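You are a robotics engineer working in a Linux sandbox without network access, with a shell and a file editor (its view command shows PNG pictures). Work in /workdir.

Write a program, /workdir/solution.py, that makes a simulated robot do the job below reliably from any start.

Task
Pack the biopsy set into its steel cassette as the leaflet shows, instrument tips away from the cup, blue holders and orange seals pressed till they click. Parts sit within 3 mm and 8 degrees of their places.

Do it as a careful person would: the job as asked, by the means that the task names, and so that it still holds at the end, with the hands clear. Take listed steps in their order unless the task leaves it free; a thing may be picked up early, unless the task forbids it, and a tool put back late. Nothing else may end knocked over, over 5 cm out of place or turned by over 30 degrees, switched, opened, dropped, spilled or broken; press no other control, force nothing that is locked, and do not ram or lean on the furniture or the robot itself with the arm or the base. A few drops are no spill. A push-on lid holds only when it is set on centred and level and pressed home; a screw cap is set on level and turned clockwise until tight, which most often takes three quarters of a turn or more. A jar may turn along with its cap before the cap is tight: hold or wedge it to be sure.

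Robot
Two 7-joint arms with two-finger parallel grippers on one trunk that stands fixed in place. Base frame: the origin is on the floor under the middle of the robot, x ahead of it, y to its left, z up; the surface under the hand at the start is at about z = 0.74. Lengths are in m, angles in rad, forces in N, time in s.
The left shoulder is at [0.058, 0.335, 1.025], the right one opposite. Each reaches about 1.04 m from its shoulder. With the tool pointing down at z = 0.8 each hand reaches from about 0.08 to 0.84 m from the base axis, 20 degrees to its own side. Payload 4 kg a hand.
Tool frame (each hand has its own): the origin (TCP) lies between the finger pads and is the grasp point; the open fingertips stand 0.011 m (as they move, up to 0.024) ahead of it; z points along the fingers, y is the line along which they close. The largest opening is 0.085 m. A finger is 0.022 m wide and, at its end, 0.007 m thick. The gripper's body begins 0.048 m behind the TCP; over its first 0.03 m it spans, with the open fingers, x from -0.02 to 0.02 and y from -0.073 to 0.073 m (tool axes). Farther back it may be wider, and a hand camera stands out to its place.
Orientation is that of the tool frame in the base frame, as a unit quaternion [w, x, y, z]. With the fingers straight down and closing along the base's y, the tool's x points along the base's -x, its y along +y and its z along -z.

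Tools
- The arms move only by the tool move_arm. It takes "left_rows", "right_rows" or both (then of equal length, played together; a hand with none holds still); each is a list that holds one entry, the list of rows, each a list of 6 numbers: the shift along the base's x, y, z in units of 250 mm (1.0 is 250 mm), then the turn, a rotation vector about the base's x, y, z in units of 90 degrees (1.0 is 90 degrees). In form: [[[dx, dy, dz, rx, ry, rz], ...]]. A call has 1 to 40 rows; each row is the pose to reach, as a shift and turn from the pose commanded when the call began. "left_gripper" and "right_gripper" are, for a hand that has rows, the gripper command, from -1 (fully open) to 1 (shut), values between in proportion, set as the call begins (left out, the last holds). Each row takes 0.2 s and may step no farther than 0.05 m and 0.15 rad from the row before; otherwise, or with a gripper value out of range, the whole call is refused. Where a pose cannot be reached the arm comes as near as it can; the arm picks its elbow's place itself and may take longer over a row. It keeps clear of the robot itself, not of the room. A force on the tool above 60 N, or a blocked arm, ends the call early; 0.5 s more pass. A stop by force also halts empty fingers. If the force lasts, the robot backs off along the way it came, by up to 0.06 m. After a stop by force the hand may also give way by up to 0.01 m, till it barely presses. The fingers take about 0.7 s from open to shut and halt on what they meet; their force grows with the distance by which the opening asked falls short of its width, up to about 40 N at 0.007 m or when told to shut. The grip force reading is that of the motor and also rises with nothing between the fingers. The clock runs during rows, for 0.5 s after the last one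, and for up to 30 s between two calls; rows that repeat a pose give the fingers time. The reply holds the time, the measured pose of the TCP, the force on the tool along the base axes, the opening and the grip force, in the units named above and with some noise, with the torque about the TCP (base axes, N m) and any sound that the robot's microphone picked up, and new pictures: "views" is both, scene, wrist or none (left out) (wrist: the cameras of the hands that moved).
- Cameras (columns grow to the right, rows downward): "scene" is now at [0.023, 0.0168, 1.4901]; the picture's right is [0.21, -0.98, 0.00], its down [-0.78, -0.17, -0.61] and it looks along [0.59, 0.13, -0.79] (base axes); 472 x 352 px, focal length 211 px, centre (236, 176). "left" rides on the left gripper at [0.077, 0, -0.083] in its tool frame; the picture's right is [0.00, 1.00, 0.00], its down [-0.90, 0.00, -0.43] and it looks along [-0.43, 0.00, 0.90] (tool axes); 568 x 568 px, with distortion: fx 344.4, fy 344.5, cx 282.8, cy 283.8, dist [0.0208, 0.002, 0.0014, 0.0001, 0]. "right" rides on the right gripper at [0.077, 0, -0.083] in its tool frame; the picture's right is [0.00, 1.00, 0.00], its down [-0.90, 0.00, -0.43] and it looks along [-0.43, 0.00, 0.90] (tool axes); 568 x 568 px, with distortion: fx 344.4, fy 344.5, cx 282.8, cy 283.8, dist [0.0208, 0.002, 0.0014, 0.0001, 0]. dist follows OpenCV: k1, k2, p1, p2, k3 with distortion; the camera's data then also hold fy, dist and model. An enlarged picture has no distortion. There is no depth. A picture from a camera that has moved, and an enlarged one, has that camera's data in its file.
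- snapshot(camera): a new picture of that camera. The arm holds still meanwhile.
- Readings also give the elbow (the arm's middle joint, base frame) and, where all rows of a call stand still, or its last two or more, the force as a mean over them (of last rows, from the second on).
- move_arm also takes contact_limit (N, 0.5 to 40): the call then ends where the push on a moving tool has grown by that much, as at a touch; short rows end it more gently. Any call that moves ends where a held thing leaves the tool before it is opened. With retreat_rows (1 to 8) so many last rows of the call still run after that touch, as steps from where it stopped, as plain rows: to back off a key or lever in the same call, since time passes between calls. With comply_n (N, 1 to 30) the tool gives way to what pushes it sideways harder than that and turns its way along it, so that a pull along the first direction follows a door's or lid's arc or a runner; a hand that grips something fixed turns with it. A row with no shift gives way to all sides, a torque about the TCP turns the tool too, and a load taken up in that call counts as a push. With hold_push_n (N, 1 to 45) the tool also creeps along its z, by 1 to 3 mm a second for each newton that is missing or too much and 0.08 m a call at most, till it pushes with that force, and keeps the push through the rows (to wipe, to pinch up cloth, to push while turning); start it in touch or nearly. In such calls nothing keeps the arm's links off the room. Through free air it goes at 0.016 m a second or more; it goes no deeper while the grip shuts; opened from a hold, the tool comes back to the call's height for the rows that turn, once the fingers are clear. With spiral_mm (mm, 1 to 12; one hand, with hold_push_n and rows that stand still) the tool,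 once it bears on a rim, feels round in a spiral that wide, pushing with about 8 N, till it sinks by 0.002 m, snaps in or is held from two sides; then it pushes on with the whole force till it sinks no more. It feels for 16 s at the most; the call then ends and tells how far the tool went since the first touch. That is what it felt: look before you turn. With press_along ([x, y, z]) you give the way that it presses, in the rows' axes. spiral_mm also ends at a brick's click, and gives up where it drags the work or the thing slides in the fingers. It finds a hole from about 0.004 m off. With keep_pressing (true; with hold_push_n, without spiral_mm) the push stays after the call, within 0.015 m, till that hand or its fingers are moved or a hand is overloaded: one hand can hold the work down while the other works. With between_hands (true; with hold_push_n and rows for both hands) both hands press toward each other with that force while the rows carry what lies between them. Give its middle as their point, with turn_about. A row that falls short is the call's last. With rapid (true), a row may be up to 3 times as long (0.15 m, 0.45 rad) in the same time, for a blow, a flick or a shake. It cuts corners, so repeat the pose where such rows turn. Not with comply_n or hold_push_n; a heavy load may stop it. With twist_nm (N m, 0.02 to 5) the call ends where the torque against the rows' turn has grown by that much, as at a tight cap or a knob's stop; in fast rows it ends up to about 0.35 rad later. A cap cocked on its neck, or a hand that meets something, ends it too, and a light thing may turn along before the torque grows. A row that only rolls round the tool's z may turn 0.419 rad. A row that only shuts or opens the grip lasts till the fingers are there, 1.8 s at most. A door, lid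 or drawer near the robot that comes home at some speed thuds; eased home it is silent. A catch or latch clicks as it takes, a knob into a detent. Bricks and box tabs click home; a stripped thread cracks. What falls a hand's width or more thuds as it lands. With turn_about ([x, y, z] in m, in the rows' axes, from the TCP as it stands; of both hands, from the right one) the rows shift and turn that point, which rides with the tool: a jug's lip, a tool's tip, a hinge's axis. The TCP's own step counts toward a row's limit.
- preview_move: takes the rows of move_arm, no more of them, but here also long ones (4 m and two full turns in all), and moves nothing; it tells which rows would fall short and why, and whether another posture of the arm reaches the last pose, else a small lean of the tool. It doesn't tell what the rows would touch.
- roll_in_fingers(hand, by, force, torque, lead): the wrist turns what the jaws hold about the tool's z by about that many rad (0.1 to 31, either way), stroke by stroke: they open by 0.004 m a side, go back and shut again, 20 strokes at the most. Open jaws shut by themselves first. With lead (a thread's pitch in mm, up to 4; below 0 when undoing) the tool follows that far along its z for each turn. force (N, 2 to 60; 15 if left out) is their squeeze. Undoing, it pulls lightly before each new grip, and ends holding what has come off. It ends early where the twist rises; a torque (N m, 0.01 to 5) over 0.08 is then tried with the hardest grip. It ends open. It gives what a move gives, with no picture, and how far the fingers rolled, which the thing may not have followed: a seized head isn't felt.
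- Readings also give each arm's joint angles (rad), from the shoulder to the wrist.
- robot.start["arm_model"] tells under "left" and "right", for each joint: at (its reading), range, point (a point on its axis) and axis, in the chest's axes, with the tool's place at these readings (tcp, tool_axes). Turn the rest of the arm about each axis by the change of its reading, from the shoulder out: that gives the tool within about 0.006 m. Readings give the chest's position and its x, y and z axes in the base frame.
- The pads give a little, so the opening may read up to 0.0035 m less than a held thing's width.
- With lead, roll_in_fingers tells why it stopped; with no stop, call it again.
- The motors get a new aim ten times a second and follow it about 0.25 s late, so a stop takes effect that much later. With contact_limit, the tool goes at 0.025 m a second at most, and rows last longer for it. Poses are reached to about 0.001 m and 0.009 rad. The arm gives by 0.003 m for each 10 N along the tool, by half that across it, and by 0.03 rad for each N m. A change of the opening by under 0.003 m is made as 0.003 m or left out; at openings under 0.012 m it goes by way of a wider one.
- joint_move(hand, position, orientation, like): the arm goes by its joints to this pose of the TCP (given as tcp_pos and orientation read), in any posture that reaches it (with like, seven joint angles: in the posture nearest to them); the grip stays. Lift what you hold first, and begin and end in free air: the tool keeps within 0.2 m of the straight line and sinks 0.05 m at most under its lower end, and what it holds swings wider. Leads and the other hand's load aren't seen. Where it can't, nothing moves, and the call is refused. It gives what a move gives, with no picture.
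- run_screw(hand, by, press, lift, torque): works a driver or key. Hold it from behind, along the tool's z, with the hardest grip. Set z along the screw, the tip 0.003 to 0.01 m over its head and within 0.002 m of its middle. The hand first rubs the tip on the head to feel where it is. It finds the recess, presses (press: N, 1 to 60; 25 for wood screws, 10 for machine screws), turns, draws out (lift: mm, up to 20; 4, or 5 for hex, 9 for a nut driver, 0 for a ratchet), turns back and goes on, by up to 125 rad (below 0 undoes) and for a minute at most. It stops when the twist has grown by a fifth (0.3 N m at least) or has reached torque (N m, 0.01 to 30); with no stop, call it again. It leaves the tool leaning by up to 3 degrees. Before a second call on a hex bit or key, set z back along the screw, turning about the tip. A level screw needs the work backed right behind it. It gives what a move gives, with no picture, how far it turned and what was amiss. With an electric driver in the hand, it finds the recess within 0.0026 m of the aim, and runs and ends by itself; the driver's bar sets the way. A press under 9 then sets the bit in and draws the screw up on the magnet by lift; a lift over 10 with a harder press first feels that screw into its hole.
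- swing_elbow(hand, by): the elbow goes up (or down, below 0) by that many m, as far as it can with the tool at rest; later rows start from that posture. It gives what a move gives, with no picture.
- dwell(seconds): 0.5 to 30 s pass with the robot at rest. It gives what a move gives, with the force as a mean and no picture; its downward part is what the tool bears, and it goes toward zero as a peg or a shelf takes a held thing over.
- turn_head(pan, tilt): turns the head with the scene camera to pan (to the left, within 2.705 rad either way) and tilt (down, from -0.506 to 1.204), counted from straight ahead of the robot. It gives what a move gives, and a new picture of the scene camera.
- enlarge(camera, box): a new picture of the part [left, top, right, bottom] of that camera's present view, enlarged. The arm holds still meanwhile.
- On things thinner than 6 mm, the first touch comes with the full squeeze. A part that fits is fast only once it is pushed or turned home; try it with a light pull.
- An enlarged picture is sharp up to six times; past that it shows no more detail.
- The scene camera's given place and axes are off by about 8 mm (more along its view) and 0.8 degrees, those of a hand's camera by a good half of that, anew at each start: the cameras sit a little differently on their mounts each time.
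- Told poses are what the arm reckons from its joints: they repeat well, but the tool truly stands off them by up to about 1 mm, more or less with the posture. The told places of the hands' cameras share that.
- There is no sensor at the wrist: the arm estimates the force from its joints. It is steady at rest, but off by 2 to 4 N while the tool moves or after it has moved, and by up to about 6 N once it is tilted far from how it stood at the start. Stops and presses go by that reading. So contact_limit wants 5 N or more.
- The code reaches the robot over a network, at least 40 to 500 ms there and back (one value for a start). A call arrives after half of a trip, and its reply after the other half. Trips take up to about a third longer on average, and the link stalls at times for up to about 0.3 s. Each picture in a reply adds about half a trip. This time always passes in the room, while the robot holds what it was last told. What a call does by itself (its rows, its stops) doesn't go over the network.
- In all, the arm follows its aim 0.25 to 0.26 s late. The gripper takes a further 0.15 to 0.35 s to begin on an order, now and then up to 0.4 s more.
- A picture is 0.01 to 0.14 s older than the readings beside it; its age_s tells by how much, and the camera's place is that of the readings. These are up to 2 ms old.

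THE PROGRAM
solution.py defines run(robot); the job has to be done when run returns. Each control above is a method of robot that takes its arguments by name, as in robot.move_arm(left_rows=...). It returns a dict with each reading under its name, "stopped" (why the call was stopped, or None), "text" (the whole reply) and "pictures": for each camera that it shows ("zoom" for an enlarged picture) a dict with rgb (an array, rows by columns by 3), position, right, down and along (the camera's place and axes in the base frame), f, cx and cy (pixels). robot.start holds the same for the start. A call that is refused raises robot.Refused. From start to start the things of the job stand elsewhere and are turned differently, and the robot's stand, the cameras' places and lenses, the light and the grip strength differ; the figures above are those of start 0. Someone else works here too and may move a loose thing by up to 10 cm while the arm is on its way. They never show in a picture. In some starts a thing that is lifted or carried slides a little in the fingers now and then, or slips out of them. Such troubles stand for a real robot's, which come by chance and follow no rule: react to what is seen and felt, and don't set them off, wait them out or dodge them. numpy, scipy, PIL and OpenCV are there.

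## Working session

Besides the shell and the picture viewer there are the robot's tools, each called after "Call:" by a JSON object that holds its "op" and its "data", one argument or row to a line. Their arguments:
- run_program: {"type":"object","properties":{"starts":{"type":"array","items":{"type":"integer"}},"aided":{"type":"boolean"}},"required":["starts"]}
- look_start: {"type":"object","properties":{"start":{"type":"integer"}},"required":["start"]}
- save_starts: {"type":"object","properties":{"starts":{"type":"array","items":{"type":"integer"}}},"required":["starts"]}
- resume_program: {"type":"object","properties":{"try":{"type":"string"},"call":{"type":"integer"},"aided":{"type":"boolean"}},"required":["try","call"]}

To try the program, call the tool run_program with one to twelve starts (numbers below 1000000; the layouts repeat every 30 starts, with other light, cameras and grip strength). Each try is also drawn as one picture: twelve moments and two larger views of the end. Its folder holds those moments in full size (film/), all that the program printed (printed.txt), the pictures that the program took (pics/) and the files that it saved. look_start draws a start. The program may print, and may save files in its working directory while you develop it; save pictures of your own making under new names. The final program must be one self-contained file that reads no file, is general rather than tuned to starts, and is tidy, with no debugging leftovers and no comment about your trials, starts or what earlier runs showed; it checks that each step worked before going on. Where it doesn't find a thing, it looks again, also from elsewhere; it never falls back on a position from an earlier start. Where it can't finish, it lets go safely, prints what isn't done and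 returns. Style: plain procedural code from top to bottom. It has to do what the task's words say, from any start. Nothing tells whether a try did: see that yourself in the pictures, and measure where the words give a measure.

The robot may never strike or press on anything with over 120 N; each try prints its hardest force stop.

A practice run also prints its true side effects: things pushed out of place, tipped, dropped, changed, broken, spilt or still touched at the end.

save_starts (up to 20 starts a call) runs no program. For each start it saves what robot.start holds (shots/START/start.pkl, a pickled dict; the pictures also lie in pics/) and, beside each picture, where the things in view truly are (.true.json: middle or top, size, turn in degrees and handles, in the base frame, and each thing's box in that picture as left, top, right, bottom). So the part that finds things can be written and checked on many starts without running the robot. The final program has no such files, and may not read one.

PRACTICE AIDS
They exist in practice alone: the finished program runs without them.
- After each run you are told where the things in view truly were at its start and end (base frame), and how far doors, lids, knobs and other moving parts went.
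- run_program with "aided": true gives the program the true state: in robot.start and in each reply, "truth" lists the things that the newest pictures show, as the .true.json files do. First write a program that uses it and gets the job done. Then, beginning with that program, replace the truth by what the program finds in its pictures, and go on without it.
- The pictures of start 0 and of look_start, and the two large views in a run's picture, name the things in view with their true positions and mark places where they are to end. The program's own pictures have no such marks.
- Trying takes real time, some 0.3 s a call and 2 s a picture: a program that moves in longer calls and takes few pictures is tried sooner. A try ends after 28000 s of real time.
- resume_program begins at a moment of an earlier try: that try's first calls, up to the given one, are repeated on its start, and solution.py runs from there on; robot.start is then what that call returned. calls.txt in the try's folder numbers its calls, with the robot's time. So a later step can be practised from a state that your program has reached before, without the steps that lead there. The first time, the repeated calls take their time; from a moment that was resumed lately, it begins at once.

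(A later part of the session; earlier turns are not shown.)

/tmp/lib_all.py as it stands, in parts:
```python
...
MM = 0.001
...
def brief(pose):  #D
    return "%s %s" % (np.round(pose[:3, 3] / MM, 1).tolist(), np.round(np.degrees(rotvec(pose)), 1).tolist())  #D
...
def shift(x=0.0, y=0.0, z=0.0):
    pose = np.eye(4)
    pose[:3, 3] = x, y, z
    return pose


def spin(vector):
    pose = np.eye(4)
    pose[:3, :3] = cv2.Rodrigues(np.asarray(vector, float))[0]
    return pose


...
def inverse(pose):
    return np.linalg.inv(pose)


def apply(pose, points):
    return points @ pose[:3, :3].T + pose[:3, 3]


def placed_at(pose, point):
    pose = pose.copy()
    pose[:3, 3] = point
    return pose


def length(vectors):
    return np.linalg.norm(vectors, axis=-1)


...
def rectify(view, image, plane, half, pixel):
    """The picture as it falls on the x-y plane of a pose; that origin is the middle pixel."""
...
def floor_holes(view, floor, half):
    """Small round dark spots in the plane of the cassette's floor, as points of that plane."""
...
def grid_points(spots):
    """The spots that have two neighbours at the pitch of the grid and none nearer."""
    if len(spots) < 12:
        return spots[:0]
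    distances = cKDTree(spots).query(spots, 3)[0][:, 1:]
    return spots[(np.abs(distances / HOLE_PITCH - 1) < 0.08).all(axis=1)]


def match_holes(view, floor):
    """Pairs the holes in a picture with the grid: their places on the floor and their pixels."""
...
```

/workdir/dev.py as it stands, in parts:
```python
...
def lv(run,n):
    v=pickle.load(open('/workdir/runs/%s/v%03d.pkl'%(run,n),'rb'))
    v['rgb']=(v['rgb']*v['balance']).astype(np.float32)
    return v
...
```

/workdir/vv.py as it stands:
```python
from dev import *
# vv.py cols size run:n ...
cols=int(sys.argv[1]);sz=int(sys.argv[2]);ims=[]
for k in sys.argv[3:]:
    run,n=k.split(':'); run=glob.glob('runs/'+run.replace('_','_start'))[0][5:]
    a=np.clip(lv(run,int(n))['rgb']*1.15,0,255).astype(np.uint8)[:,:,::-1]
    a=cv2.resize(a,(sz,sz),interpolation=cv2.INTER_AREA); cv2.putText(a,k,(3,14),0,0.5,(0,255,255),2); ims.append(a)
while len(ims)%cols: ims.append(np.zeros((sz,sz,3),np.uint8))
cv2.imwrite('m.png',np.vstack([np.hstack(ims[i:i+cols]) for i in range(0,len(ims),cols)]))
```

Call:
{"op": "run_program", "data": {
  "starts": [167,168,169,180,181,182,183,184,185,186,187,188],
  "aided": true
}}

```text
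start 167: the program ran to its end; ended at 1316 s after 773 calls; force stops 0; side effects: none; picture: runs/033_start167/film.png
truly, at the start (base frame, m): ball probe middle [0.468, 0.204, 0.765], turned 180.0 degrees; blunt obturator middle [0.468, 0.272, 0.765], turned 180.0 degrees; tissue tamper middle [0.468, 0.17, 0.765], turned 180.0 degrees; depth gauge middle [0.467, 0.239, 0.765], turned -180.0 degrees; white guide bush middle [0.584, -0.229, 0.762], turned 77.0 degrees; black guide bush middle [0.56, -0.265, 0.762], turned -90.0 degrees; pink guide bush middle [0.642, -0.169, 0.762], turned -61.0 degrees; small steel cup middle [0.522, -0.378, 0.754], turned -37.0 degrees; steam indicator vial middle [0.348, -0.206, 0.756], turned -151.0 degrees; cassette lid middle [0.452, 0.0, 0.766], turned -90.0 degrees; notched silicone bar middle [0.658, 0.273, 0.754], turned -152.0 degrees; notched silicone bar middle [0.625, 0.2, 0.759], turned -90.0 degrees; silicone guide block middle [0.665, -0.285, 0.755], turned 6.0 degrees; tamper seal middle [0.392, -0.335, 0.748], turned -72.0 degrees; tamper seal middle [0.714, -0.304, 0.748], turned 49.0 degrees; biopsy set board middle [0.535, 0.0, 0.755], turned -90.0 degrees
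truly, at the end (base frame, m): ball probe middle [0.57, 0.044, 0.769], turned -90.0 degrees; blunt obturator middle [0.6, 0.041, 0.769], turned -90.0 degrees; tissue tamper middle [0.629, 0.043, 0.769], turned -90.0 degrees; depth gauge middle [0.66, 0.044, 0.769], turned -90.0 degrees; white guide bush middle [0.566, -0.086, 0.771], turned 67.0 degrees; black guide bush middle [0.591, -0.086, 0.771], turned -76.0 degrees; pink guide bush middle [0.616, -0.086, 0.771], turned -53.0 degrees; small steel cup middle [0.657, -0.074, 0.766], turned -83.0 degrees; cassette lid middle [0.615, 0.001, 0.798], turned -90.0 degrees; notched silicone bar middle [0.615, 0.078, 0.764], turned 90.0 degrees; notched silicone bar middle [0.615, -0.006, 0.764], turned -90.0 degrees; silicone guide block middle [0.591, -0.086, 0.76], turned 90.0 degrees; tamper seal middle [0.615, -0.13, 0.8], turned 135.0 degrees
Mishap with the yellow obturator: it is not in its place
The set is packed and sealed.

start 168: the program ran to its end; ended at 1889 s after 911 calls; force stops 0; side effects: none; picture: runs/033_start168/film.png
truly, at the start (base frame, m): ball probe middle [0.618, 0.254, 0.765], turned 180.0 degrees; blunt obturator middle [0.618, 0.322, 0.765], turned 180.0 degrees; tissue tamper middle [0.618, 0.22, 0.765], turned 180.0 degrees; depth gauge middle [0.617, 0.289, 0.765], turned -180.0 degrees; white guide bush middle [0.749, -0.173, 0.762], turned 79.0 degrees; black guide bush middle [0.715, -0.249, 0.754], turned -70.0 degrees; pink guide bush middle [0.499, -0.223, 0.746], turned -103.0 degrees; small steel cup middle [0.503, -0.163, 0.759], turned 72.0 degrees; steam indicator vial middle [0.59, -0.193, 0.764], turned -145.0 degrees; cassette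 lid middle [0.602, 0.05, 0.766], turned -90.0 degrees; notched silicone bar middle [0.79, 0.367, 0.751], turned 90.0 degrees; notched silicone bar middle [0.651, 0.447, 0.746], turned 163.0 degrees; silicone guide block middle [0.782, -0.216, 0.755], turned 2.0 degrees; tamper seal middle [0.786, -0.308, 0.748], turned -119.0 degrees; tamper seal middle [0.498, 0.066, 0.748], turned 84.0 degrees; biopsy set board middle [0.685, 0.05, 0.755], turned -90.0 degrees
truly, at the end (base frame, m): ball probe middle [0.722, 0.094, 0.769], turned -90.0 degrees; blunt obturator middle [0.752, 0.094, 0.769], turned -90.0 degrees; tissue tamper middle [0.782, 0.094, 0.769], turned -90.0 degrees; depth gauge middle [0.812, 0.093, 0.769], turned -90.0 degrees; white guide bush middle [0.718, -0.036, 0.771], turned 67.0 degrees; black guide bush middle [0.743, -0.036, 0.771], turned -126.0 degrees; pink guide bush middle [0.767, -0.036, 0.771], turned 19.0 degrees; small steel cup middle [0.808, -0.024, 0.766], turned -30.0 degrees; steam indicator vial middle [0.747, 0.001, 0.768], turned -130.0 degrees; cassette lid middle [0.767, 0.05, 0.798], turned -90.0 degrees; notched silicone bar middle [0.767, 0.044, 0.764], turned 90.0 degrees; notched silicone bar middle [0.767, 0.128, 0.764], turned 90.0 degrees; silicone guide block middle [0.743, -0.036, 0.76], turned -90.0 degrees; tamper seal middle [0.767, -0.08, 0.8], turned -75.0 degrees; tamper seal middle [0.767, 0.18, 0.8], turned 70.0 degrees
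Mishap with the block: it is no longer there
Mishap with the purple gauge: it slipped out of the fingers
Mishap with the yellow obturator: it slipped out of the fingers
Mishap with the cup: it does not go in
The set is packed and sealed.

start 169: the program ran to its end; ended at 1330 s after 825 calls; force stops 0; side effects: none; picture: runs/033_start169/film.png
truly, at the start (base frame, m): ball probe middle [0.518, 0.204, 0.765], turned 180.0 degrees; blunt obturator middle [0.518, 0.272, 0.765], turned 180.0 degrees; tissue tamper middle [0.518, 0.17, 0.765], turned 180.0 degrees; depth gauge middle [0.517, 0.239, 0.765], turned -180.0 degrees; white guide bush middle [0.61, -0.225, 0.762], turned -90.0 degrees; black guide bush middle [0.61, -0.265, 0.762], turned -90.0 degrees; pink guide bush middle [0.755, -0.391, 0.754], turned 130.0 degrees; small steel cup middle [0.735, -0.341, 0.754], turned -18.0 degrees; steam indicator vial middle [0.386, 0.084, 0.756], turned 76.0 degrees; cassette lid middle [0.502, 0.0, 0.766], turned -90.0 degrees; notched silicone bar middle [0.765, 0.263, 0.753], turned 0.0 degrees; notched silicone bar middle [0.547, 0.362, 0.746], turned 58.0 degrees; silicone guide block middle [0.678, -0.227, 0.755], turned 126.0 degrees; tamper seal middle [0.423, -0.321, 0.748], turned -82.0 degrees; tamper seal middle [0.645, -0.334, 0.748], turned 141.0 degrees; biopsy set board middle [0.585, 0.0, 0.755], turned -90.0 degrees
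truly, at the end (base frame, m): ball probe middle [0.62, 0.044, 0.769], turned -90.0 degrees; blunt obturator middle [0.65, 0.043, 0.769], turned -90.0 degrees; tissue tamper middle [0.68, 0.043, 0.769], turned -90.0 degrees; depth gauge middle [0.71, 0.043, 0.769], turned -90.0 degrees; white guide bush middle [0.616, -0.086, 0.771], turned -112.0 degrees; black guide bush middle [0.641, -0.086, 0.771], turned -98.0 degrees; pink guide bush middle [0.666, -0.086, 0.771], turned 126.0 degrees; small steel cup middle [0.707, -0.075, 0.766], turned -1.0 degrees; steam indicator vial middle [0.644, -0.051, 0.768], turned 61.0 degrees; cassette lid middle [0.665, 0.0, 0.798], turned -90.0 degrees; notched silicone bar middle [0.665, 0.077, 0.764], turned -90.0 degrees; notched silicone bar middle [0.665, -0.007, 0.764], turned -90.0 degrees; silicone guide block middle [0.641, -0.087, 0.76], turned 90.0 degrees; tamper seal middle [0.664, -0.131, 0.8], turned 159.0 degrees
Mishap with the bar: it slipped out of the fingers
Mishap with the bar: it slipped out of the fingers
Mishap with the seal: it slipped out of the fingers
The set is packed and sealed.

start 180: the program ran to its end; ended at 41 s after 16 calls; force stops 0; side effects: none; picture: runs/033_start180/film.png
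truly, at the start (base frame, m): ball probe middle [0.568, 0.304, 0.765], turned 180.0 degrees; blunt obturator middle [0.568, 0.372, 0.765], turned 180.0 degrees; tissue tamper middle [0.568, 0.27, 0.765], turned 180.0 degrees; depth gauge middle [0.567, 0.339, 0.765], turned -180.0 degrees; white guide bush middle [0.698, -0.125, 0.762], turned -74.0 degrees; black guide bush middle [0.688, -0.179, 0.762], turned -104.0 degrees; pink guide bush middle [0.44, -0.068, 0.754], turned -98.0 degrees; small steel cup middle [0.536, -0.139, 0.762], turned -21.0 degrees; steam indicator vial middle [0.555, -0.226, 0.756], turned 132.0 degrees; cassette lid middle [0.552, 0.1, 0.766], turned -90.0 degrees; notched silicone bar middle [0.585, 0.497, 0.746], turned -177.0 degrees; notched silicone bar middle [0.703, 0.387, 0.754], turned -51.0 degrees; silicone guide block middle [0.772, -0.184, 0.755], turned -132.0 degrees; tamper seal middle [0.477, -0.087, 0.756], turned 2.0 degrees; tamper seal middle [0.618, -0.276, 0.748], turned 166.0 degrees; biopsy set board middle [0.635, 0.1, 0.755], turned -90.0 degrees
truly, at the end (base frame, m): ball probe middle [0.568, 0.304, 0.765], turned 180.0 degrees; blunt obturator middle [0.568, 0.372, 0.765], turned 180.0 degrees; tissue tamper middle [0.568, 0.27, 0.765], turned 180.0 degrees; depth gauge middle [0.567, 0.339, 0.765], turned -180.0 degrees; pink guide bush middle [0.44, -0.068, 0.754], turned -98.0 degrees; small steel cup middle [0.536, -0.139, 0.762], turned -21.0 degrees; cassette lid middle [0.552, 0.1, 0.766], turned -90.0 degrees; notched silicone bar middle [0.585, 0.497, 0.746], turned -177.0 degrees; notched silicone bar middle [0.703, 0.387, 0.754], turned -51.0 degrees; silicone guide block middle [0.772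, -0.184, 0.755], turned -132.0 degrees; tamper seal middle [0.477, -0.087, 0.756], turned 2.0 degrees
Stopped, the cassette is not to be seen
Not done: block, bar, bar, purple gauge, green tamper, yellow obturator, red probe, white bush, black bush, pink bush, vial, cup, lid, seal, seal

start 181: the program ran to its end; ended at 1561 s after 795 calls; force stops 0; side effects: none; picture: runs/033_start181/film.png
truly, at the start (base frame, m): ball probe middle [0.518, 0.204, 0.765], turned 180.0 degrees; blunt obturator middle [0.518, 0.272, 0.765], turned 180.0 degrees; tissue tamper middle [0.518, 0.17, 0.765], turned 180.0 degrees; depth gauge middle [0.517, 0.239, 0.765], turned -180.0 degrees; white guide bush middle [0.637, -0.269, 0.762], turned -70.0 degrees; black guide bush middle [0.698, -0.305, 0.746], turned 3.0 degrees; pink guide bush middle [0.388, 0.012, 0.754], turned 171.0 degrees; small steel cup middle [0.645, -0.189, 0.762], turned -73.0 degrees; steam indicator vial middle [0.469, -0.241, 0.764], turned 176.0 degrees; cassette lid middle [0.502, 0.0, 0.766], turned -90.0 degrees; notched silicone bar middle [0.407, 0.241, 0.752], turned 180.0 degrees; notched silicone bar middle [0.689, 0.246, 0.754], turned 140.0 degrees; silicone guide block middle [0.695, -0.255, 0.755], turned -90.0 degrees; tamper seal middle [0.834, -0.301, 0.748], turned -116.0 degrees; tamper seal middle [0.531, -0.271, 0.756], turned -179.0 degrees; biopsy set board middle [0.585, 0.0, 0.755], turned -90.0 degrees
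truly, at the end (base frame, m): ball probe middle [0.62, 0.045, 0.769], turned -90.0 degrees; blunt obturator middle [0.65, 0.044, 0.769], turned -91.0 degrees; tissue tamper middle [0.679, 0.044, 0.769], turned -90.0 degrees; depth gauge middle [0.711, 0.043, 0.769], turned -90.0 degrees; white guide bush middle [0.616, -0.085, 0.771], turned -69.0 degrees; black guide bush middle [0.64, -0.086, 0.771], turned 50.0 degrees; pink guide bush middle [0.666, -0.085, 0.771], turned 83.0 degrees; small steel cup middle [0.707, -0.074, 0.766], turned -42.0 degrees; steam indicator vial middle [0.645, -0.049, 0.768], turned -156.0 degrees; cassette lid middle [0.665, 0.001, 0.798], turned -90.0 degrees; notched silicone bar middle [0.665, -0.006, 0.764], turned -90.0 degrees; notched silicone bar middle [0.665, 0.078, 0.764], turned 90.0 degrees; silicone guide block middle [0.64, -0.085, 0.76], turned -90.0 degrees; tamper seal middle [0.664, -0.13, 0.8], turned -69.0 degrees
Mishap with the bar: it has slid in the fingers
Mishap with the bar: it slipped out of the fingers
Mishap with the bar: it has slid in the fingers
Mishap with the red probe: it slipped out of the fingers
The set is packed and sealed.

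start 182: the program ran to its end; ended at 1418 s after 728 calls; force stops 0; side effects: none; picture: runs/033_start182/film.png
truly, at the start (base frame, m): ball probe middle [0.518, 0.254, 0.765], turned 180.0 degrees; blunt obturator middle [0.518, 0.322, 0.765], turned 180.0 degrees; tissue tamper middle [0.518, 0.22, 0.765], turned 180.0 degrees; depth gauge middle [0.517, 0.289, 0.765], turned -180.0 degrees; white guide bush middle [0.61, -0.175, 0.762], turned -90.0 degrees; black guide bush middle [0.571, -0.251, 0.754], turned -171.0 degrees; pink guide bush middle [0.492, -0.274, 0.754], turned -139.0 degrees; small steel cup middle [0.835, -0.27, 0.754], turned 22.0 degrees; steam indicator vial middle [0.753, -0.218, 0.764], turned 77.0 degrees; cassette lid middle [0.502, 0.05, 0.766], turned -90.0 degrees; notched silicone bar middle [0.629, 0.365, 0.752], turned 90.0 degrees; notched silicone bar middle [0.495, 0.462, 0.746], turned -69.0 degrees; silicone guide block middle [0.695, -0.205, 0.755], turned -90.0 degrees; tamper seal middle [0.399, -0.072, 0.748], turned -176.0 degrees; tamper seal middle [0.465, -0.33, 0.748], turned 138.0 degrees; biopsy set board middle [0.585, 0.05, 0.755], turned -90.0 degrees
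truly, at the end (base frame, m): ball probe middle [0.62, 0.094, 0.769], turned -91.0 degrees; blunt obturator middle [0.651, 0.094, 0.769], turned -90.0 degrees; tissue tamper middle [0.681, 0.094, 0.769], turned -90.0 degrees; depth gauge middle [0.709, 0.094, 0.769], turned -90.0 degrees; white guide bush middle [0.616, -0.035, 0.771], turned -113.0 degrees; black guide bush middle [0.64, -0.035, 0.771], turned 174.0 degrees; pink guide bush middle [0.665, -0.035, 0.771], turned 173.0 degrees; small steel cup middle [0.707, -0.024, 0.766], turned 20.0 degrees; steam indicator vial middle [0.645, 0.001, 0.768], turned 108.0 degrees; cassette lid middle [0.665, 0.051, 0.798], turned -90.0 degrees; notched silicone bar middle [0.665, 0.045, 0.764], turned -90.0 degrees; notched silicone bar middle [0.665, 0.129, 0.764], turned 90.0 degrees; silicone guide block middle [0.64, -0.035, 0.76], turned -90.0 degrees; tamper seal middle [0.664, -0.079, 0.8], turned -113.0 degrees
The set is packed and sealed.

start 183: the program ran to its end; ended at 1180 s after 689 calls; force stops 0; side effects: none; picture: runs/033_start183/film.png
truly, at the start (base frame, m): ball probe middle [0.518, 0.204, 0.765], turned 180.0 degrees; blunt obturator middle [0.518, 0.272, 0.765], turned 180.0 degrees; tissue tamper middle [0.518, 0.17, 0.765], turned 180.0 degrees; depth gauge middle [0.517, 0.239, 0.765], turned -180.0 degrees; white guide bush middle [0.655, -0.22, 0.762], turned -35.0 degrees; black guide bush middle [0.69, -0.297, 0.754], turned 59.0 degrees; pink guide bush middle [0.404, -0.171, 0.754], turned -131.0 degrees; small steel cup middle [0.723, -0.177, 0.762], turned 75.0 degrees; steam indicator vial middle [0.4, -0.026, 0.756], turned -43.0 degrees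; cassette lid middle [0.502, 0.0, 0.766], turned -90.0 degrees; notched silicone bar middle [0.389, 0.154, 0.746], turned -8.0 degrees; notched silicone bar middle [0.657, 0.301, 0.753], turned 90.0 degrees; silicone guide block middle [0.695, -0.255, 0.755], turned -90.0 degrees; tamper seal middle [0.545, -0.33, 0.748], turned 43.0 degrees; tamper seal middle [0.565, -0.379, 0.748], turned 127.0 degrees; biopsy set board middle [0.585, 0.0, 0.755], turned -90.0 degrees
truly, at the end (base frame, m): ball probe middle [0.621, 0.043, 0.769], turned -90.0 degrees; blunt obturator middle [0.651, 0.043, 0.769], turned -90.0 degrees; tissue tamper middle [0.681, 0.044, 0.769], turned -90.0 degrees; depth gauge middle [0.712, 0.044, 0.769], turned -90.0 degrees; white guide bush middle [0.618, -0.086, 0.771], turned -51.0 degrees; black guide bush middle [0.642, -0.086, 0.771], turned 80.0 degrees; pink guide bush middle [0.668, -0.086, 0.771], turned 126.0 degrees; small steel cup middle [0.708, -0.074, 0.766], turned 75.0 degrees; steam indicator vial middle [0.647, -0.05, 0.768], turned 32.0 degrees; cassette lid middle [0.666, 0.0, 0.798], turned -90.0 degrees; notched silicone bar middle [0.666, 0.078, 0.764], turned 90.0 degrees; notched silicone bar middle [0.666, -0.006, 0.764], turned -90.0 degrees; silicone guide block middle [0.642, -0.086, 0.76], turned -90.0 degrees; tamper seal middle [0.666, -0.13, 0.8], turned 106.0 degrees
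The set is packed and sealed.

start 184: the program ran to its end; ended at 1478 s after 833 calls; force stops 0; side effects: none; picture: runs/033_start184/film.png
truly, at the start (base frame, m): ball probe middle [0.568, 0.254, 0.765], turned 180.0 degrees; blunt obturator middle [0.568, 0.322, 0.765], turned 180.0 degrees; tissue tamper middle [0.568, 0.22, 0.765], turned 180.0 degrees; depth gauge middle [0.567, 0.289, 0.765], turned -180.0 degrees; white guide bush middle [0.66, -0.175, 0.762], turned -90.0 degrees; black guide bush middle [0.675, -0.231, 0.762], turned 171.0 degrees; pink guide bush middle [0.566, -0.312, 0.754], turned -18.0 degrees; small steel cup middle [0.862, -0.29, 0.754], turned 47.0 degrees; steam indicator vial middle [0.448, 0.056, 0.756], turned 50.0 degrees; cassette lid middle [0.552, 0.05, 0.766], turned -90.0 degrees; notched silicone bar middle [0.572, 0.425, 0.746], turned -6.0 degrees; notched silicone bar middle [0.784, 0.424, 0.746], turned -34.0 degrees; silicone guide block middle [0.745, -0.205, 0.755], turned -90.0 degrees; tamper seal middle [0.438, 0.175, 0.748], turned -148.0 degrees; tamper seal middle [0.434, -0.144, 0.748], turned -118.0 degrees; biopsy set board middle [0.635, 0.05, 0.755], turned -90.0 degrees
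truly, at the end (base frame, m): ball probe middle [0.671, 0.093, 0.769], turned -90.0 degrees; blunt obturator middle [0.7, 0.093, 0.769], turned -90.0 degrees; tissue tamper middle [0.731, 0.093, 0.769], turned -90.0 degrees; depth gauge middle [0.76, 0.093, 0.769], turned -90.0 degrees; white guide bush middle [0.667, -0.036, 0.771], turned -113.0 degrees; black guide bush middle [0.692, -0.036, 0.771], turned 172.0 degrees; pink guide bush middle [0.716, -0.036, 0.771], turned -39.0 degrees; small steel cup middle [0.757, -0.025, 0.766], turned -53.0 degrees; steam indicator vial middle [0.695, 0.0, 0.768], turned 36.0 degrees; cassette lid middle [0.716, 0.05, 0.798], turned -90.0 degrees; notched silicone bar middle [0.716, 0.128, 0.764], turned 90.0 degrees; notched silicone bar middle [0.715, 0.044, 0.764], turned 90.0 degrees; silicone guide block middle [0.691, -0.036, 0.76], turned -90.0 degrees; tamper seal middle [0.716, 0.18, 0.8], turned 104.0 degrees; tamper seal middle [0.715, -0.08, 0.8], turned -25.0 degrees
Mishap with the bar: it slipped out of the fingers
Mishap with the cup: it slipped out of the fingers
The set is packed and sealed.

start 185: the program ran to its end; ended at 1194 s after 737 calls; force stops 0; side effects: none; picture: runs/033_start185/film.png
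truly, at the start (base frame, m): ball probe middle [0.568, 0.154, 0.765], turned 180.0 degrees; blunt obturator middle [0.568, 0.222, 0.765], turned 180.0 degrees; tissue tamper middle [0.568, 0.12, 0.765], turned 180.0 degrees; depth gauge middle [0.567, 0.189, 0.765], turned -180.0 degrees; white guide bush middle [0.69, -0.337, 0.762], turned -84.0 degrees; black guide bush middle [0.66, -0.315, 0.762], turned -90.0 degrees; pink guide bush middle [0.669, -0.397, 0.754], turned 132.0 degrees; small steel cup middle [0.555, -0.423, 0.754], turned -179.0 degrees; steam indicator vial middle [0.451, -0.183, 0.756], turned -163.0 degrees; cassette lid middle [0.552, -0.05, 0.766], turned -90.0 degrees; notched silicone bar middle [0.628, 0.343, 0.746], turned -17.0 degrees; notched silicone bar middle [0.833, 0.28, 0.746], turned 102.0 degrees; silicone guide block middle [0.745, -0.305, 0.755], turned -90.0 degrees; tamper seal middle [0.692, -0.438, 0.748], turned -162.0 degrees; tamper seal middle [0.473, -0.357, 0.748], turned 148.0 degrees; biopsy set board middle [0.635, -0.05, 0.755], turned -90.0 degrees
truly, at the end (base frame, m): ball probe middle [0.671, -0.006, 0.769], turned -90.0 degrees; blunt obturator middle [0.701, -0.006, 0.769], turned -90.0 degrees; tissue tamper middle [0.731, -0.006, 0.769], turned -90.0 degrees; depth gauge middle [0.761, -0.006, 0.769], turned -90.0 degrees; white guide bush middle [0.667, -0.135, 0.771], turned -83.0 degrees; black guide bush middle [0.691, -0.135, 0.771], turned -72.0 degrees; pink guide bush middle [0.716, -0.135, 0.771], turned 144.0 degrees; small steel cup middle [0.758, -0.124, 0.766], turned 150.0 degrees; steam indicator vial middle [0.695, -0.099, 0.768], turned 121.0 degrees; cassette lid middle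 [0.715, -0.05, 0.798], turned -90.0 degrees; notched silicone bar middle [0.715, -0.056, 0.764], turned 90.0 degrees; notched silicone bar middle [0.716, 0.028, 0.764], turned -91.0 degrees; silicone guide block middle [0.691, -0.135, 0.76], turned -90.0 degrees; tamper seal middle [0.715, -0.18, 0.8], turned -102.0 degrees
The set is packed and sealed.

start 186: the program ran to its end; ended at 66 s after 32 calls; force stops 0; side effects: none; picture: runs/033_start186/film.png
truly, at the start (base frame, m): ball probe middle [0.468, 0.104, 0.765], turned 180.0 degrees; blunt obturator middle [0.468, 0.172, 0.765], turned 180.0 degrees; tissue tamper middle [0.468, 0.07, 0.765], turned 180.0 degrees; depth gauge middle [0.467, 0.139, 0.765], turned -180.0 degrees; white guide bush middle [0.56, -0.325, 0.762], turned -90.0 degrees; black guide bush middle [0.56, -0.365, 0.762], turned -90.0 degrees; pink guide bush middle [0.668, -0.459, 0.754], turned -77.0 degrees; small steel cup middle [0.443, -0.499, 0.754], turned -86.0 degrees; steam indicator vial middle [0.716, -0.221, 0.756], turned -80.0 degrees; cassette lid middle [0.452, -0.1, 0.766], turned -90.0 degrees; notched silicone bar middle [0.659, 0.107, 0.754], turned -51.0 degrees; notched silicone bar middle [0.426, 0.284, 0.746], turned 26.0 degrees; silicone guide block middle [0.645, -0.355, 0.755], turned -90.0 degrees; tamper seal middle [0.342, -0.371, 0.749], turned -94.0 degrees; tamper seal middle [0.588, -0.469, 0.748], turned -125.0 degrees; biopsy set board middle [0.535, -0.1, 0.755], turned -90.0 degrees
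truly, at the end (base frame, m): ball probe middle [0.468, 0.104, 0.765], turned 180.0 degrees; blunt obturator middle [0.468, 0.172, 0.765], turned 180.0 degrees; tissue tamper middle [0.468, 0.07, 0.765], turned 180.0 degrees; depth gauge middle [0.467, 0.139, 0.765], turned -180.0 degrees; black guide bush middle [0.56, -0.365, 0.762], turned -90.0 degrees; small steel cup middle [0.443, -0.499, 0.754], turned -86.0 degrees; steam indicator vial middle [0.716, -0.221, 0.756], turned -80.0 degrees; cassette lid middle [0.452, -0.1, 0.766], turned -90.0 degrees; notched silicone bar middle [0.659, 0.107, 0.754], turned -51.0 degrees; notched silicone bar middle [0.426, 0.284, 0.746], turned 26.0 degrees; silicone guide block middle [0.645, -0.355, 0.755], turned -90.0 degrees; tamper seal middle [0.342, -0.371, 0.749], turned -94.0 degrees
Stopped, too few views of the cassette's floor
Not done: block, bar, bar, purple gauge, green tamper, yellow obturator, red probe, white bush, black bush, pink bush, vial, cup, lid, seal, seal

start 187: the program ran to its end; ended at 1194 s after 710 calls; force stops 0; side effects: none; picture: runs/033_start187/film.png
truly, at the start (base frame, m): ball probe middle [0.568, 0.304, 0.765], turned 180.0 degrees; blunt obturator middle [0.568, 0.372, 0.765], turned 180.0 degrees; tissue tamper middle [0.568, 0.27, 0.765], turned 180.0 degrees; depth gauge middle [0.567, 0.339, 0.765], turned -180.0 degrees; white guide bush middle [0.66, -0.125, 0.762], turned -90.0 degrees; black guide bush middle [0.66, -0.165, 0.762], turned -90.0 degrees; small steel cup middle [0.789, -0.245, 0.754], turned 119.0 degrees; cassette lid middle [0.552, 0.1, 0.766], turned -90.0 degrees; notched silicone bar middle [0.72, 0.418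, 0.751], turned 90.0 degrees; notched silicone bar middle [0.725, 0.3, 0.759], turned -90.0 degrees; silicone guide block middle [0.745, -0.155, 0.755], turned -90.0 degrees; tamper seal middle [0.523, -0.177, 0.756], turned -159.0 degrees; tamper seal middle [0.71, -0.12, 0.756], turned 83.0 degrees; biopsy set board middle [0.635, 0.1, 0.755], turned -90.0 degrees; instrument cassette middle [0.715, 0.1, 0.775], turned -90.0 degrees
truly, at the end (base frame, m): ball probe middle [0.67, 0.143, 0.769], turned -90.0 degrees; blunt obturator middle [0.7, 0.143, 0.769], turned -90.0 degrees; tissue tamper middle [0.73, 0.143, 0.769], turned -90.0 degrees; depth gauge middle [0.76, 0.142, 0.769], turned -90.0 degrees; white guide bush middle [0.666, 0.014, 0.771], turned -114.0 degrees; pink guide bush middle [0.715, 0.013, 0.771], turned -115.0 degrees; small steel cup middle [0.755, 0.025, 0.766], turned 89.0 degrees; steam indicator vial middle [0.695, 0.049, 0.768], turned 25.0 degrees; cassette lid middle [0.715, 0.099, 0.798], turned -90.0 degrees; notched silicone bar middle [0.715, 0.093, 0.764], turned -90.0 degrees; notched silicone bar middle [0.715, 0.177, 0.764], turned -90.0 degrees; silicone guide block middle [0.69, 0.013, 0.76], turned -91.0 degrees; tamper seal middle [0.714, -0.031, 0.8], turned -142.0 degrees
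Mishap with the block: it is no longer there
The set is packed and sealed.

start 188: the program ran to its end; ended at 1377 s after 739 calls; force stops 0; side effects: none; picture: runs/033_start188/film.png
truly, at the start (base frame, m): ball probe middle [0.568, 0.204, 0.765], turned 180.0 degrees; blunt obturator middle [0.568, 0.272, 0.765], turned 180.0 degrees; tissue tamper middle [0.568, 0.17, 0.765], turned 180.0 degrees; depth gauge middle [0.567, 0.239, 0.765], turned -180.0 degrees; white guide bush middle [0.66, -0.225, 0.762], turned -90.0 degrees; black guide bush middle [0.677, -0.286, 0.762], turned 125.0 degrees; pink guide bush middle [0.499, -0.32, 0.754], turned -31.0 degrees; small steel cup middle [0.709, -0.388, 0.754], turned 168.0 degrees; steam indicator vial middle [0.833, -0.303, 0.756], turned -50.0 degrees; cassette lid middle [0.552, 0.0, 0.766], turned -90.0 degrees; notched silicone bar middle [0.751, 0.213, 0.754], turned -107.0 degrees; notched silicone bar middle [0.711, 0.37, 0.746], turned 25.0 degrees; silicone guide block middle [0.739, -0.231, 0.755], turned -94.0 degrees; tamper seal middle [0.447, -0.132, 0.748], turned 15.0 degrees; tamper seal middle [0.499, -0.277, 0.756], turned -155.0 degrees; biopsy set board middle [0.635, 0.0, 0.755], turned -90.0 degrees
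truly, at the end (base frame, m): ball probe middle [0.671, 0.045, 0.769], turned -90.0 degrees; blunt obturator middle [0.702, 0.045, 0.769], turned -90.0 degrees; tissue tamper middle [0.731, 0.044, 0.769], turned -90.0 degrees; depth gauge middle [0.761, 0.045, 0.769], turned -89.0 degrees; white guide bush middle [0.668, -0.085, 0.771], turned -113.0 degrees; black guide bush middle [0.692, -0.085, 0.771], turned 129.0 degrees; pink guide bush middle [0.717, -0.085, 0.771], turned 36.0 degrees; small steel cup middle [0.758, -0.072, 0.766], turned -177.0 degrees; steam indicator vial middle [0.696, -0.049, 0.768], turned -35.0 degrees; cassette lid middle [0.717, 0.0, 0.798], turned -90.0 degrees; notched silicone bar middle [0.716, -0.005, 0.764], turned 90.0 degrees; notched silicone bar middle [0.716, 0.079, 0.764], turned 90.0 degrees; silicone guide block middle [0.692, -0.085, 0.76], turned -90.0 degrees; tamper seal middle [0.716, -0.129, 0.8], turned 102.0 degrees
Mishap with the seal: it is no longer there
The set is packed and sealed.
```

```bash
cd /workdir; cut -c1-200 runs/033_start180/log.txt; echo; cut -c1-200 runs/033_start186/log.txt; python3 vv.py 2 600 033_180:1 033_180:2 033_180:3 033_180:4; cp m.png m1.png; python3 vv.py 3 500 033_186:1 033_186:2 033_186:3 033_186:4 033_186:5 033_186:6 033_186:7 033_186:8 033_186:9; cp m.png m2.png
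```

```text
   6.8     1      r [390.5, -374.4, 1040.9] [1.1, 4.2, 44.1] err [-0.2, 0.0, 0.6] F [0.5, 1.1, 0.1] w 0.0853 0.0
  11.0     1      r [360.2, -520.5, 1030.4] [1.6, 5.0, -31.6] err [0.2, -0.5, 0.4] F [1.2, 2.4, -0.1] w 0.0853 0.1
  17.9     1      l [537.7, 164.4, 1025.8] [-5.5, -9.6, 43.8] err [0.4, -0.1, -0.2] F [0.7, 1.1, -1.1] w 0.0853 0.1
  22.2     1      l [560.2, 44.3, 1023.5] [-4.9, -17.4, -30.2] err [-0.0, -0.1, 0.0] F [0.2, 1.5, -1.0] w 0.0853 0.1
  23.5     1     photo 1 left
  26.4     1      l [553.7, 258.4, 1023.6] [-1.5, -18.0, -9.1] err [-0.4, 0.2, 0.1] F [-0.5, -1.3, -1.6] w 0.0853 0.0
  27.7     1     photo 2 left
  31.5     1      l [566.1, -118.5, 1023.0] [-6.6, -17.1, -41.7] err [0.1, -0.4, -0.5] F [-0.7, 0.6, -1.7] w 0.0853 0.1
  32.8     1     photo 3 left
  35.8     1      l [384.1, 80.2, 1023.5] [-6.0, -17.3, -38.1] err [0.1, 0.5, 0.0] F [-1.4, -0.5, -1.9] w 0.0853 0.2
  37.1     1     photo 4 left
  41.3     2      l [359.9, 520.3, 1030.0] [-1.5, 4.9, 31.7] err [-0.1, 0.3, 0.0] F [-0.4, -2.1, -1.4] w 0.0853 0.1

   7.1     1      r [395.0, -439.7, 1041.1] [2.7, 10.3, 41.3] err [-0.6, -0.1, -0.1] F [0.5, -0.3, 0.5] w 0.0853 0.0
  11.3     1      r [359.6, -520.2, 1029.5] [1.4, 5.1, -31.6] err [-0.4, -0.2, -0.5] F [1.6, 0.1, -0.2] w 0.0853 0.1
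  16.6     1      l [549.8, 50.5, 1020.6] [-2.7, -16.5, -42.5] err [-0.0, 0.5, -0.0] F [0.0, -1.8, 0.0] w 0.0853 0.0
  18.0     1      l [559.1, 45.7, 1016.7] [-4.5, -17.5, -29.9] err [-0.1, 0.7, -0.1] F [-0.3, -0.9, -0.7] w 0.0853 0.1
  19.5     1     photo 1 left
  21.9     1      l [566.4, -57.1, 971.5] [-8.2, -24.1, -37.0] err [-0.6, 0.2, -0.2] F [-0.1, -1.7, 0.4] w 0.0853 0.0
  23.4     1     photo 2 left
  27.4     1      l [578.1, -55.0, 911.8] [-19.5, -11.7, 41.9] err [0.5, 0.4, -0.3] F [0.0, -1.3, 2.0] w 0.0853 0.0
  28.9     1     photo 3 left
  32.2     1      l [588.3, -57.4, 945.9] [-13.1, -1.4, 91.8] err [0.1, 0.4, 0.1] F [1.0, -1.5, 0.5] w 0.0853 0.1
  33.7     1     photo 4 left
  39.3     1      l [530.0, -101.2, 874.3] [10.3, -37.1, -30.4] err [-0.1, 0.3, -0.1] F [0.3, -2.9, 0.5] w 0.0853 0.0
  40.8     1     photo 5 left
  43.0     1      l [521.0, -151.3, 908.0] [-6.6, -19.1, -37.5] err [0.8, 0.4, 0.7] F [0.8, -1.2, 0.1] w 0.0853 0.0
  44.5     1     photo 6 left
  47.3     1      l [647.0, 12.2, 907.1] [-6.6, -19.1, -37.4] err [-0.1, 0.8, -0.2] F [-0.9, -1.3, 1.1] w 0.0853 0.1
  48.8     1     photo 7 left
  51.6     1      l [601.8, -2.5, 892.0] [-31.2, -23.4, -42.7] err [-0.4, 0.4, -0.0] F [0.2, -0.4, -1.3] w 0.0853 0.1
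  53.1     1     photo 8 left
  57.3     1      l [580.1, -76.1, 906.5] [8.7, -20.1, -121.7] err [-0.5, 0.2, -0.9] F [-0.1, -0.5, 1.3] w 0.0853 0.0
  58.8     1     photo 9 left
  64.6     1      l [386.1, 449.4, 1015.3] [0.9, 3.0, 12.9] err [-0.4, 1.0, 0.0] F [0.2, -1.8, -1.3] w 0.0853 0.0
  66.2     1      l [359.6, 520.9, 1030.1] [-1.3, 5.0, 31.8] err [-0.4, 0.9, 0.1] F [1.3, -2.4, 0.2] w 0.0853 0.0
```

View /workdir/m1.png

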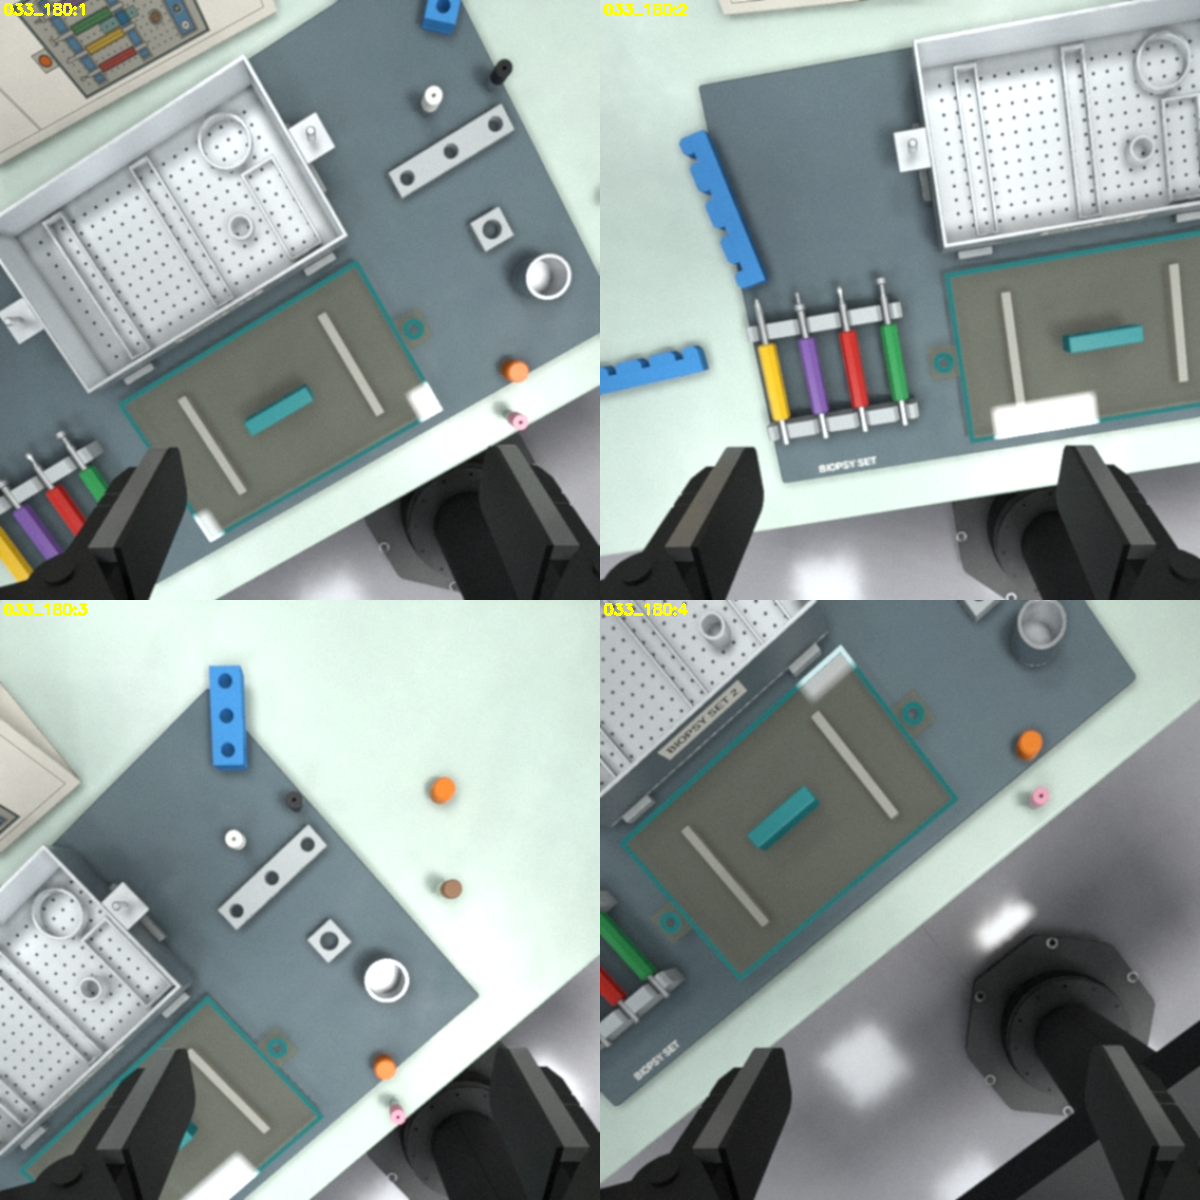

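View /workdir/m2.png

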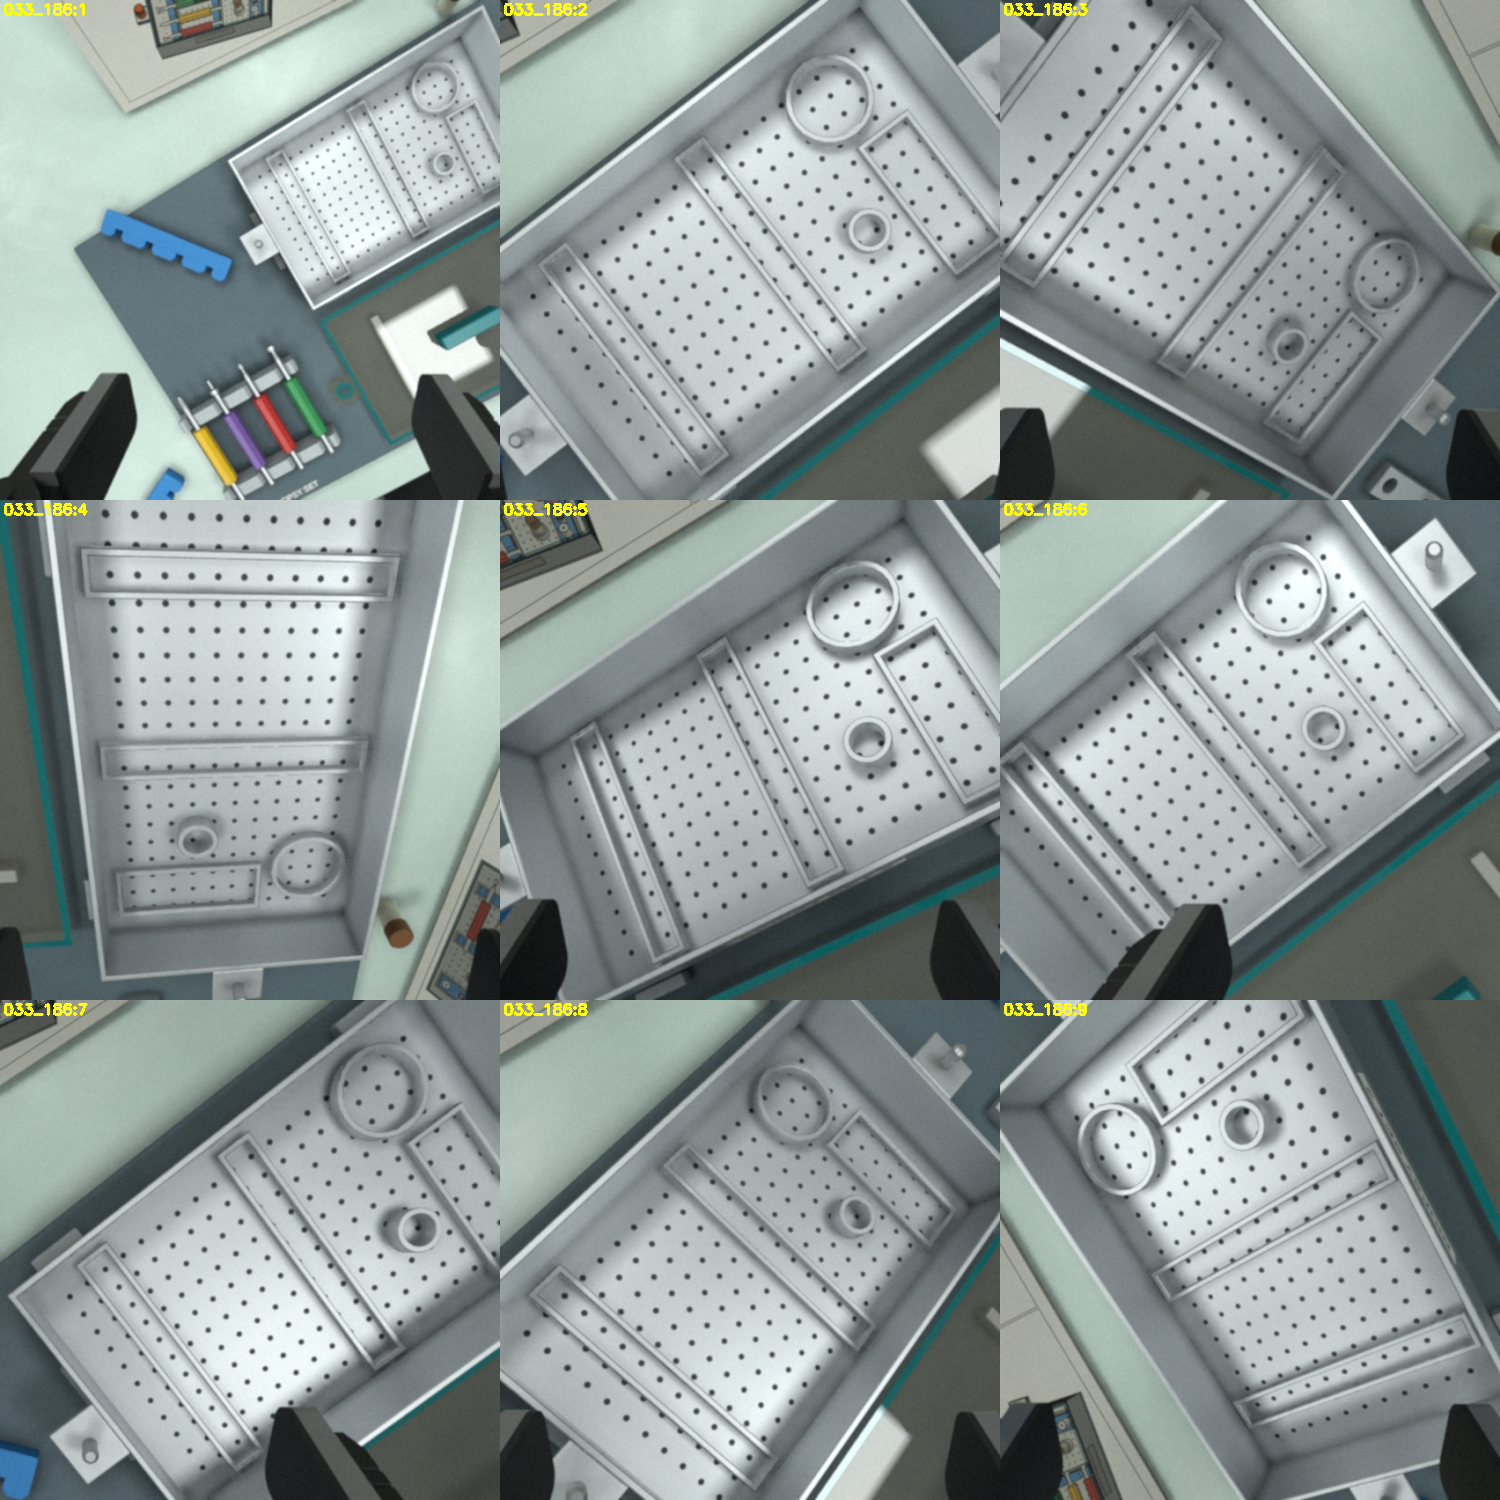

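```bash
cd /workdir && cat dev.py; cat > h1.py <<'E'
from dev import *
import dev
for R,ns in (('033_start180',(1,2)),('033_start186',(1,)),('033_start185',(1,))):
  for n,(x,y) in zip(ns,((0.6,0.02),(0.6,0.25))):
    v=lv(R,n); level=shift(x+0.05,y,0.752)
    pixel=0.35*MM
    grey = cv2.GaussianBlur(rectify(v, v["rgb"].mean(axis=2), level, 0.26, pixel), (0, 0), 0.8)
    ground = cv2.morphologyEx(grey, cv2.MORPH_CLOSE, cv2.getStructuringElement(cv2.MORPH_ELLIPSE, (15, 15)))
    dark = 1 - grey / (ground + 1)
    _, _, stats, centres = cv2.connectedComponentsWithStats((dark > 0.25).astype(np.uint8))
    wide, high, area = stats[:, 2:].T
    ok=(area>5)&(area<200)&(np.abs(wide-high)<=2)
    h=floor_holes(v,level,0.26); d=cKDTree(h).query(h,3)[0][:,1:]
    spots=grid_points(h)
    print(R,n,'blobs',ok.sum(),'area',np.percentile(area[ok],[10,50,90]),'holes',len(h),'pitch',np.percentile(d,[10,50,90])/MM,'grid',len(spots))
    if len(spots)>20:
        spots = spots[length(spots - np.median(spots, axis=0)) < 0.14]
        links = spots[cKDTree(spots).query(spots, 2)[1][:, 1]] - spots
        level = level @ spin(Z * np.angle(((links[:, 0] + 1j * links[:, 1]) ** 4).sum()) / 4)
        local = apply(inverse(placed_at(level, 0)), spots)
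        print(brief(level @ shift(*np.percentile(local, [3, 97], axis=0).mean(axis=0))))
R='033_start186'
for n in range(2,10):
    v=lv(R,n); floor=v['state']['cassette']
    h=floor_holes(v,floor,(0.085,0.125)); d=cKDTree(h).query(h,3)[0][:,1:]
    print(n,len(h),np.percentile(d,[10,50,90])/MM,len(grid_points(h)),match_holes(v,floor) is not None)
E
python3 h1.py
```

```text
import glob, pickle, sys, numpy as np
np.set_printoptions(precision=2,suppress=True,linewidth=170)
src="".join(open(f).read() for f in sorted(glob.glob('/workdir/src/[a-s]_*.py')))
open('/tmp/lib_all.py','w').write(src)
exec(compile(src,'/tmp/lib_all.py','exec'))
def note(*w): print(*[str(x)[:260] for x in w])
def lv(run,n):
    v=pickle.load(open('/workdir/runs/%s/v%03d.pkl'%(run,n),'rb'))
    v['rgb']=(v['rgb']*v['balance']).astype(np.float32)
    return v
def gridrect(v,plane,half,pixel,step=10,gain=1.3):
    im=np.clip(rectify(v,v['rgb'].astype(np.float32),plane,half,pixel)*gain,0,255).astype(np.uint8)[:,:,::-1].copy()
    h,w=im.shape[:2]
    for k in range(-300,300):
        u=int(round(w//2+k*MM/pixel)); t=int(round(h//2+k*MM/pixel))
        if 0<=u<w:
            cv2.line(im,(u,0),(u,10 if k%5==0 else 4),(0,0,255),1)
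            if k%step==0: cv2.putText(im,str(k),(u+2,22),0,0.4,(0,0,255),1); im[::4,u]=(0,0,255)
        if 0<=t<h:
            cv2.line(im,(0,t),(10 if k%5==0 else 4,t),(0,0,255),1)
            if k%step==0: cv2.putText(im,str(k),(12,t-2),0,0.4,(0,0,255),1); im[t,::4]=(0,0,255)
    return im
def stack(ims,out='m.png'):
    w=max(i.shape[1] for i in ims)
    cv2.imwrite(out,np.vstack([np.pad(i,((0,4),(0,w-i.shape[1]),(0,0))) for i in ims]))
def row(ims):
    h=max(i.shape[0] for i in ims)
    return np.hstack([np.pad(i,((0,h-i.shape[0]),(0,4),(0,0))) for i in ims])
033_start180 1 blobs 207 area [19.  25.  34.4] holes 23 pitch [10.47 21.08 56.21] grid 6
033_start180 2 blobs 204 area [18.3 26.  38. ] holes 42 pitch [10.48 17.55 84.48] grid 13
033_start186 1 blobs 197 area [20. 31. 40.] holes 99 pitch [10.99 11.15 15.79] grid 71
[622.7, -101.8, 752.0] [0.0, 0.0, 11.0]
033_start185 1 blobs 200 area [19.9 52.  56. ] holes 161 pitch [10.85 10.9  10.97] grid 148
[716.0, -47.8, 752.0] [0.0, 0.0, -2.5]
2 162 [11.05 11.13 11.2 ] 156 False
3 157 [11.01 11.15 11.26] 149 False
4 160 [10.94 11.12 11.21] 153 False
5 172 [11.05 11.14 11.2 ] 168 False
6 164 [11.07 11.14 11.23] 159 False
7 155 [11.09 11.19 11.27] 149 False
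8 160 [11.06 11.19 11.29] 151 False
9 164 [11.04 11.13 11.22] 158 False
```

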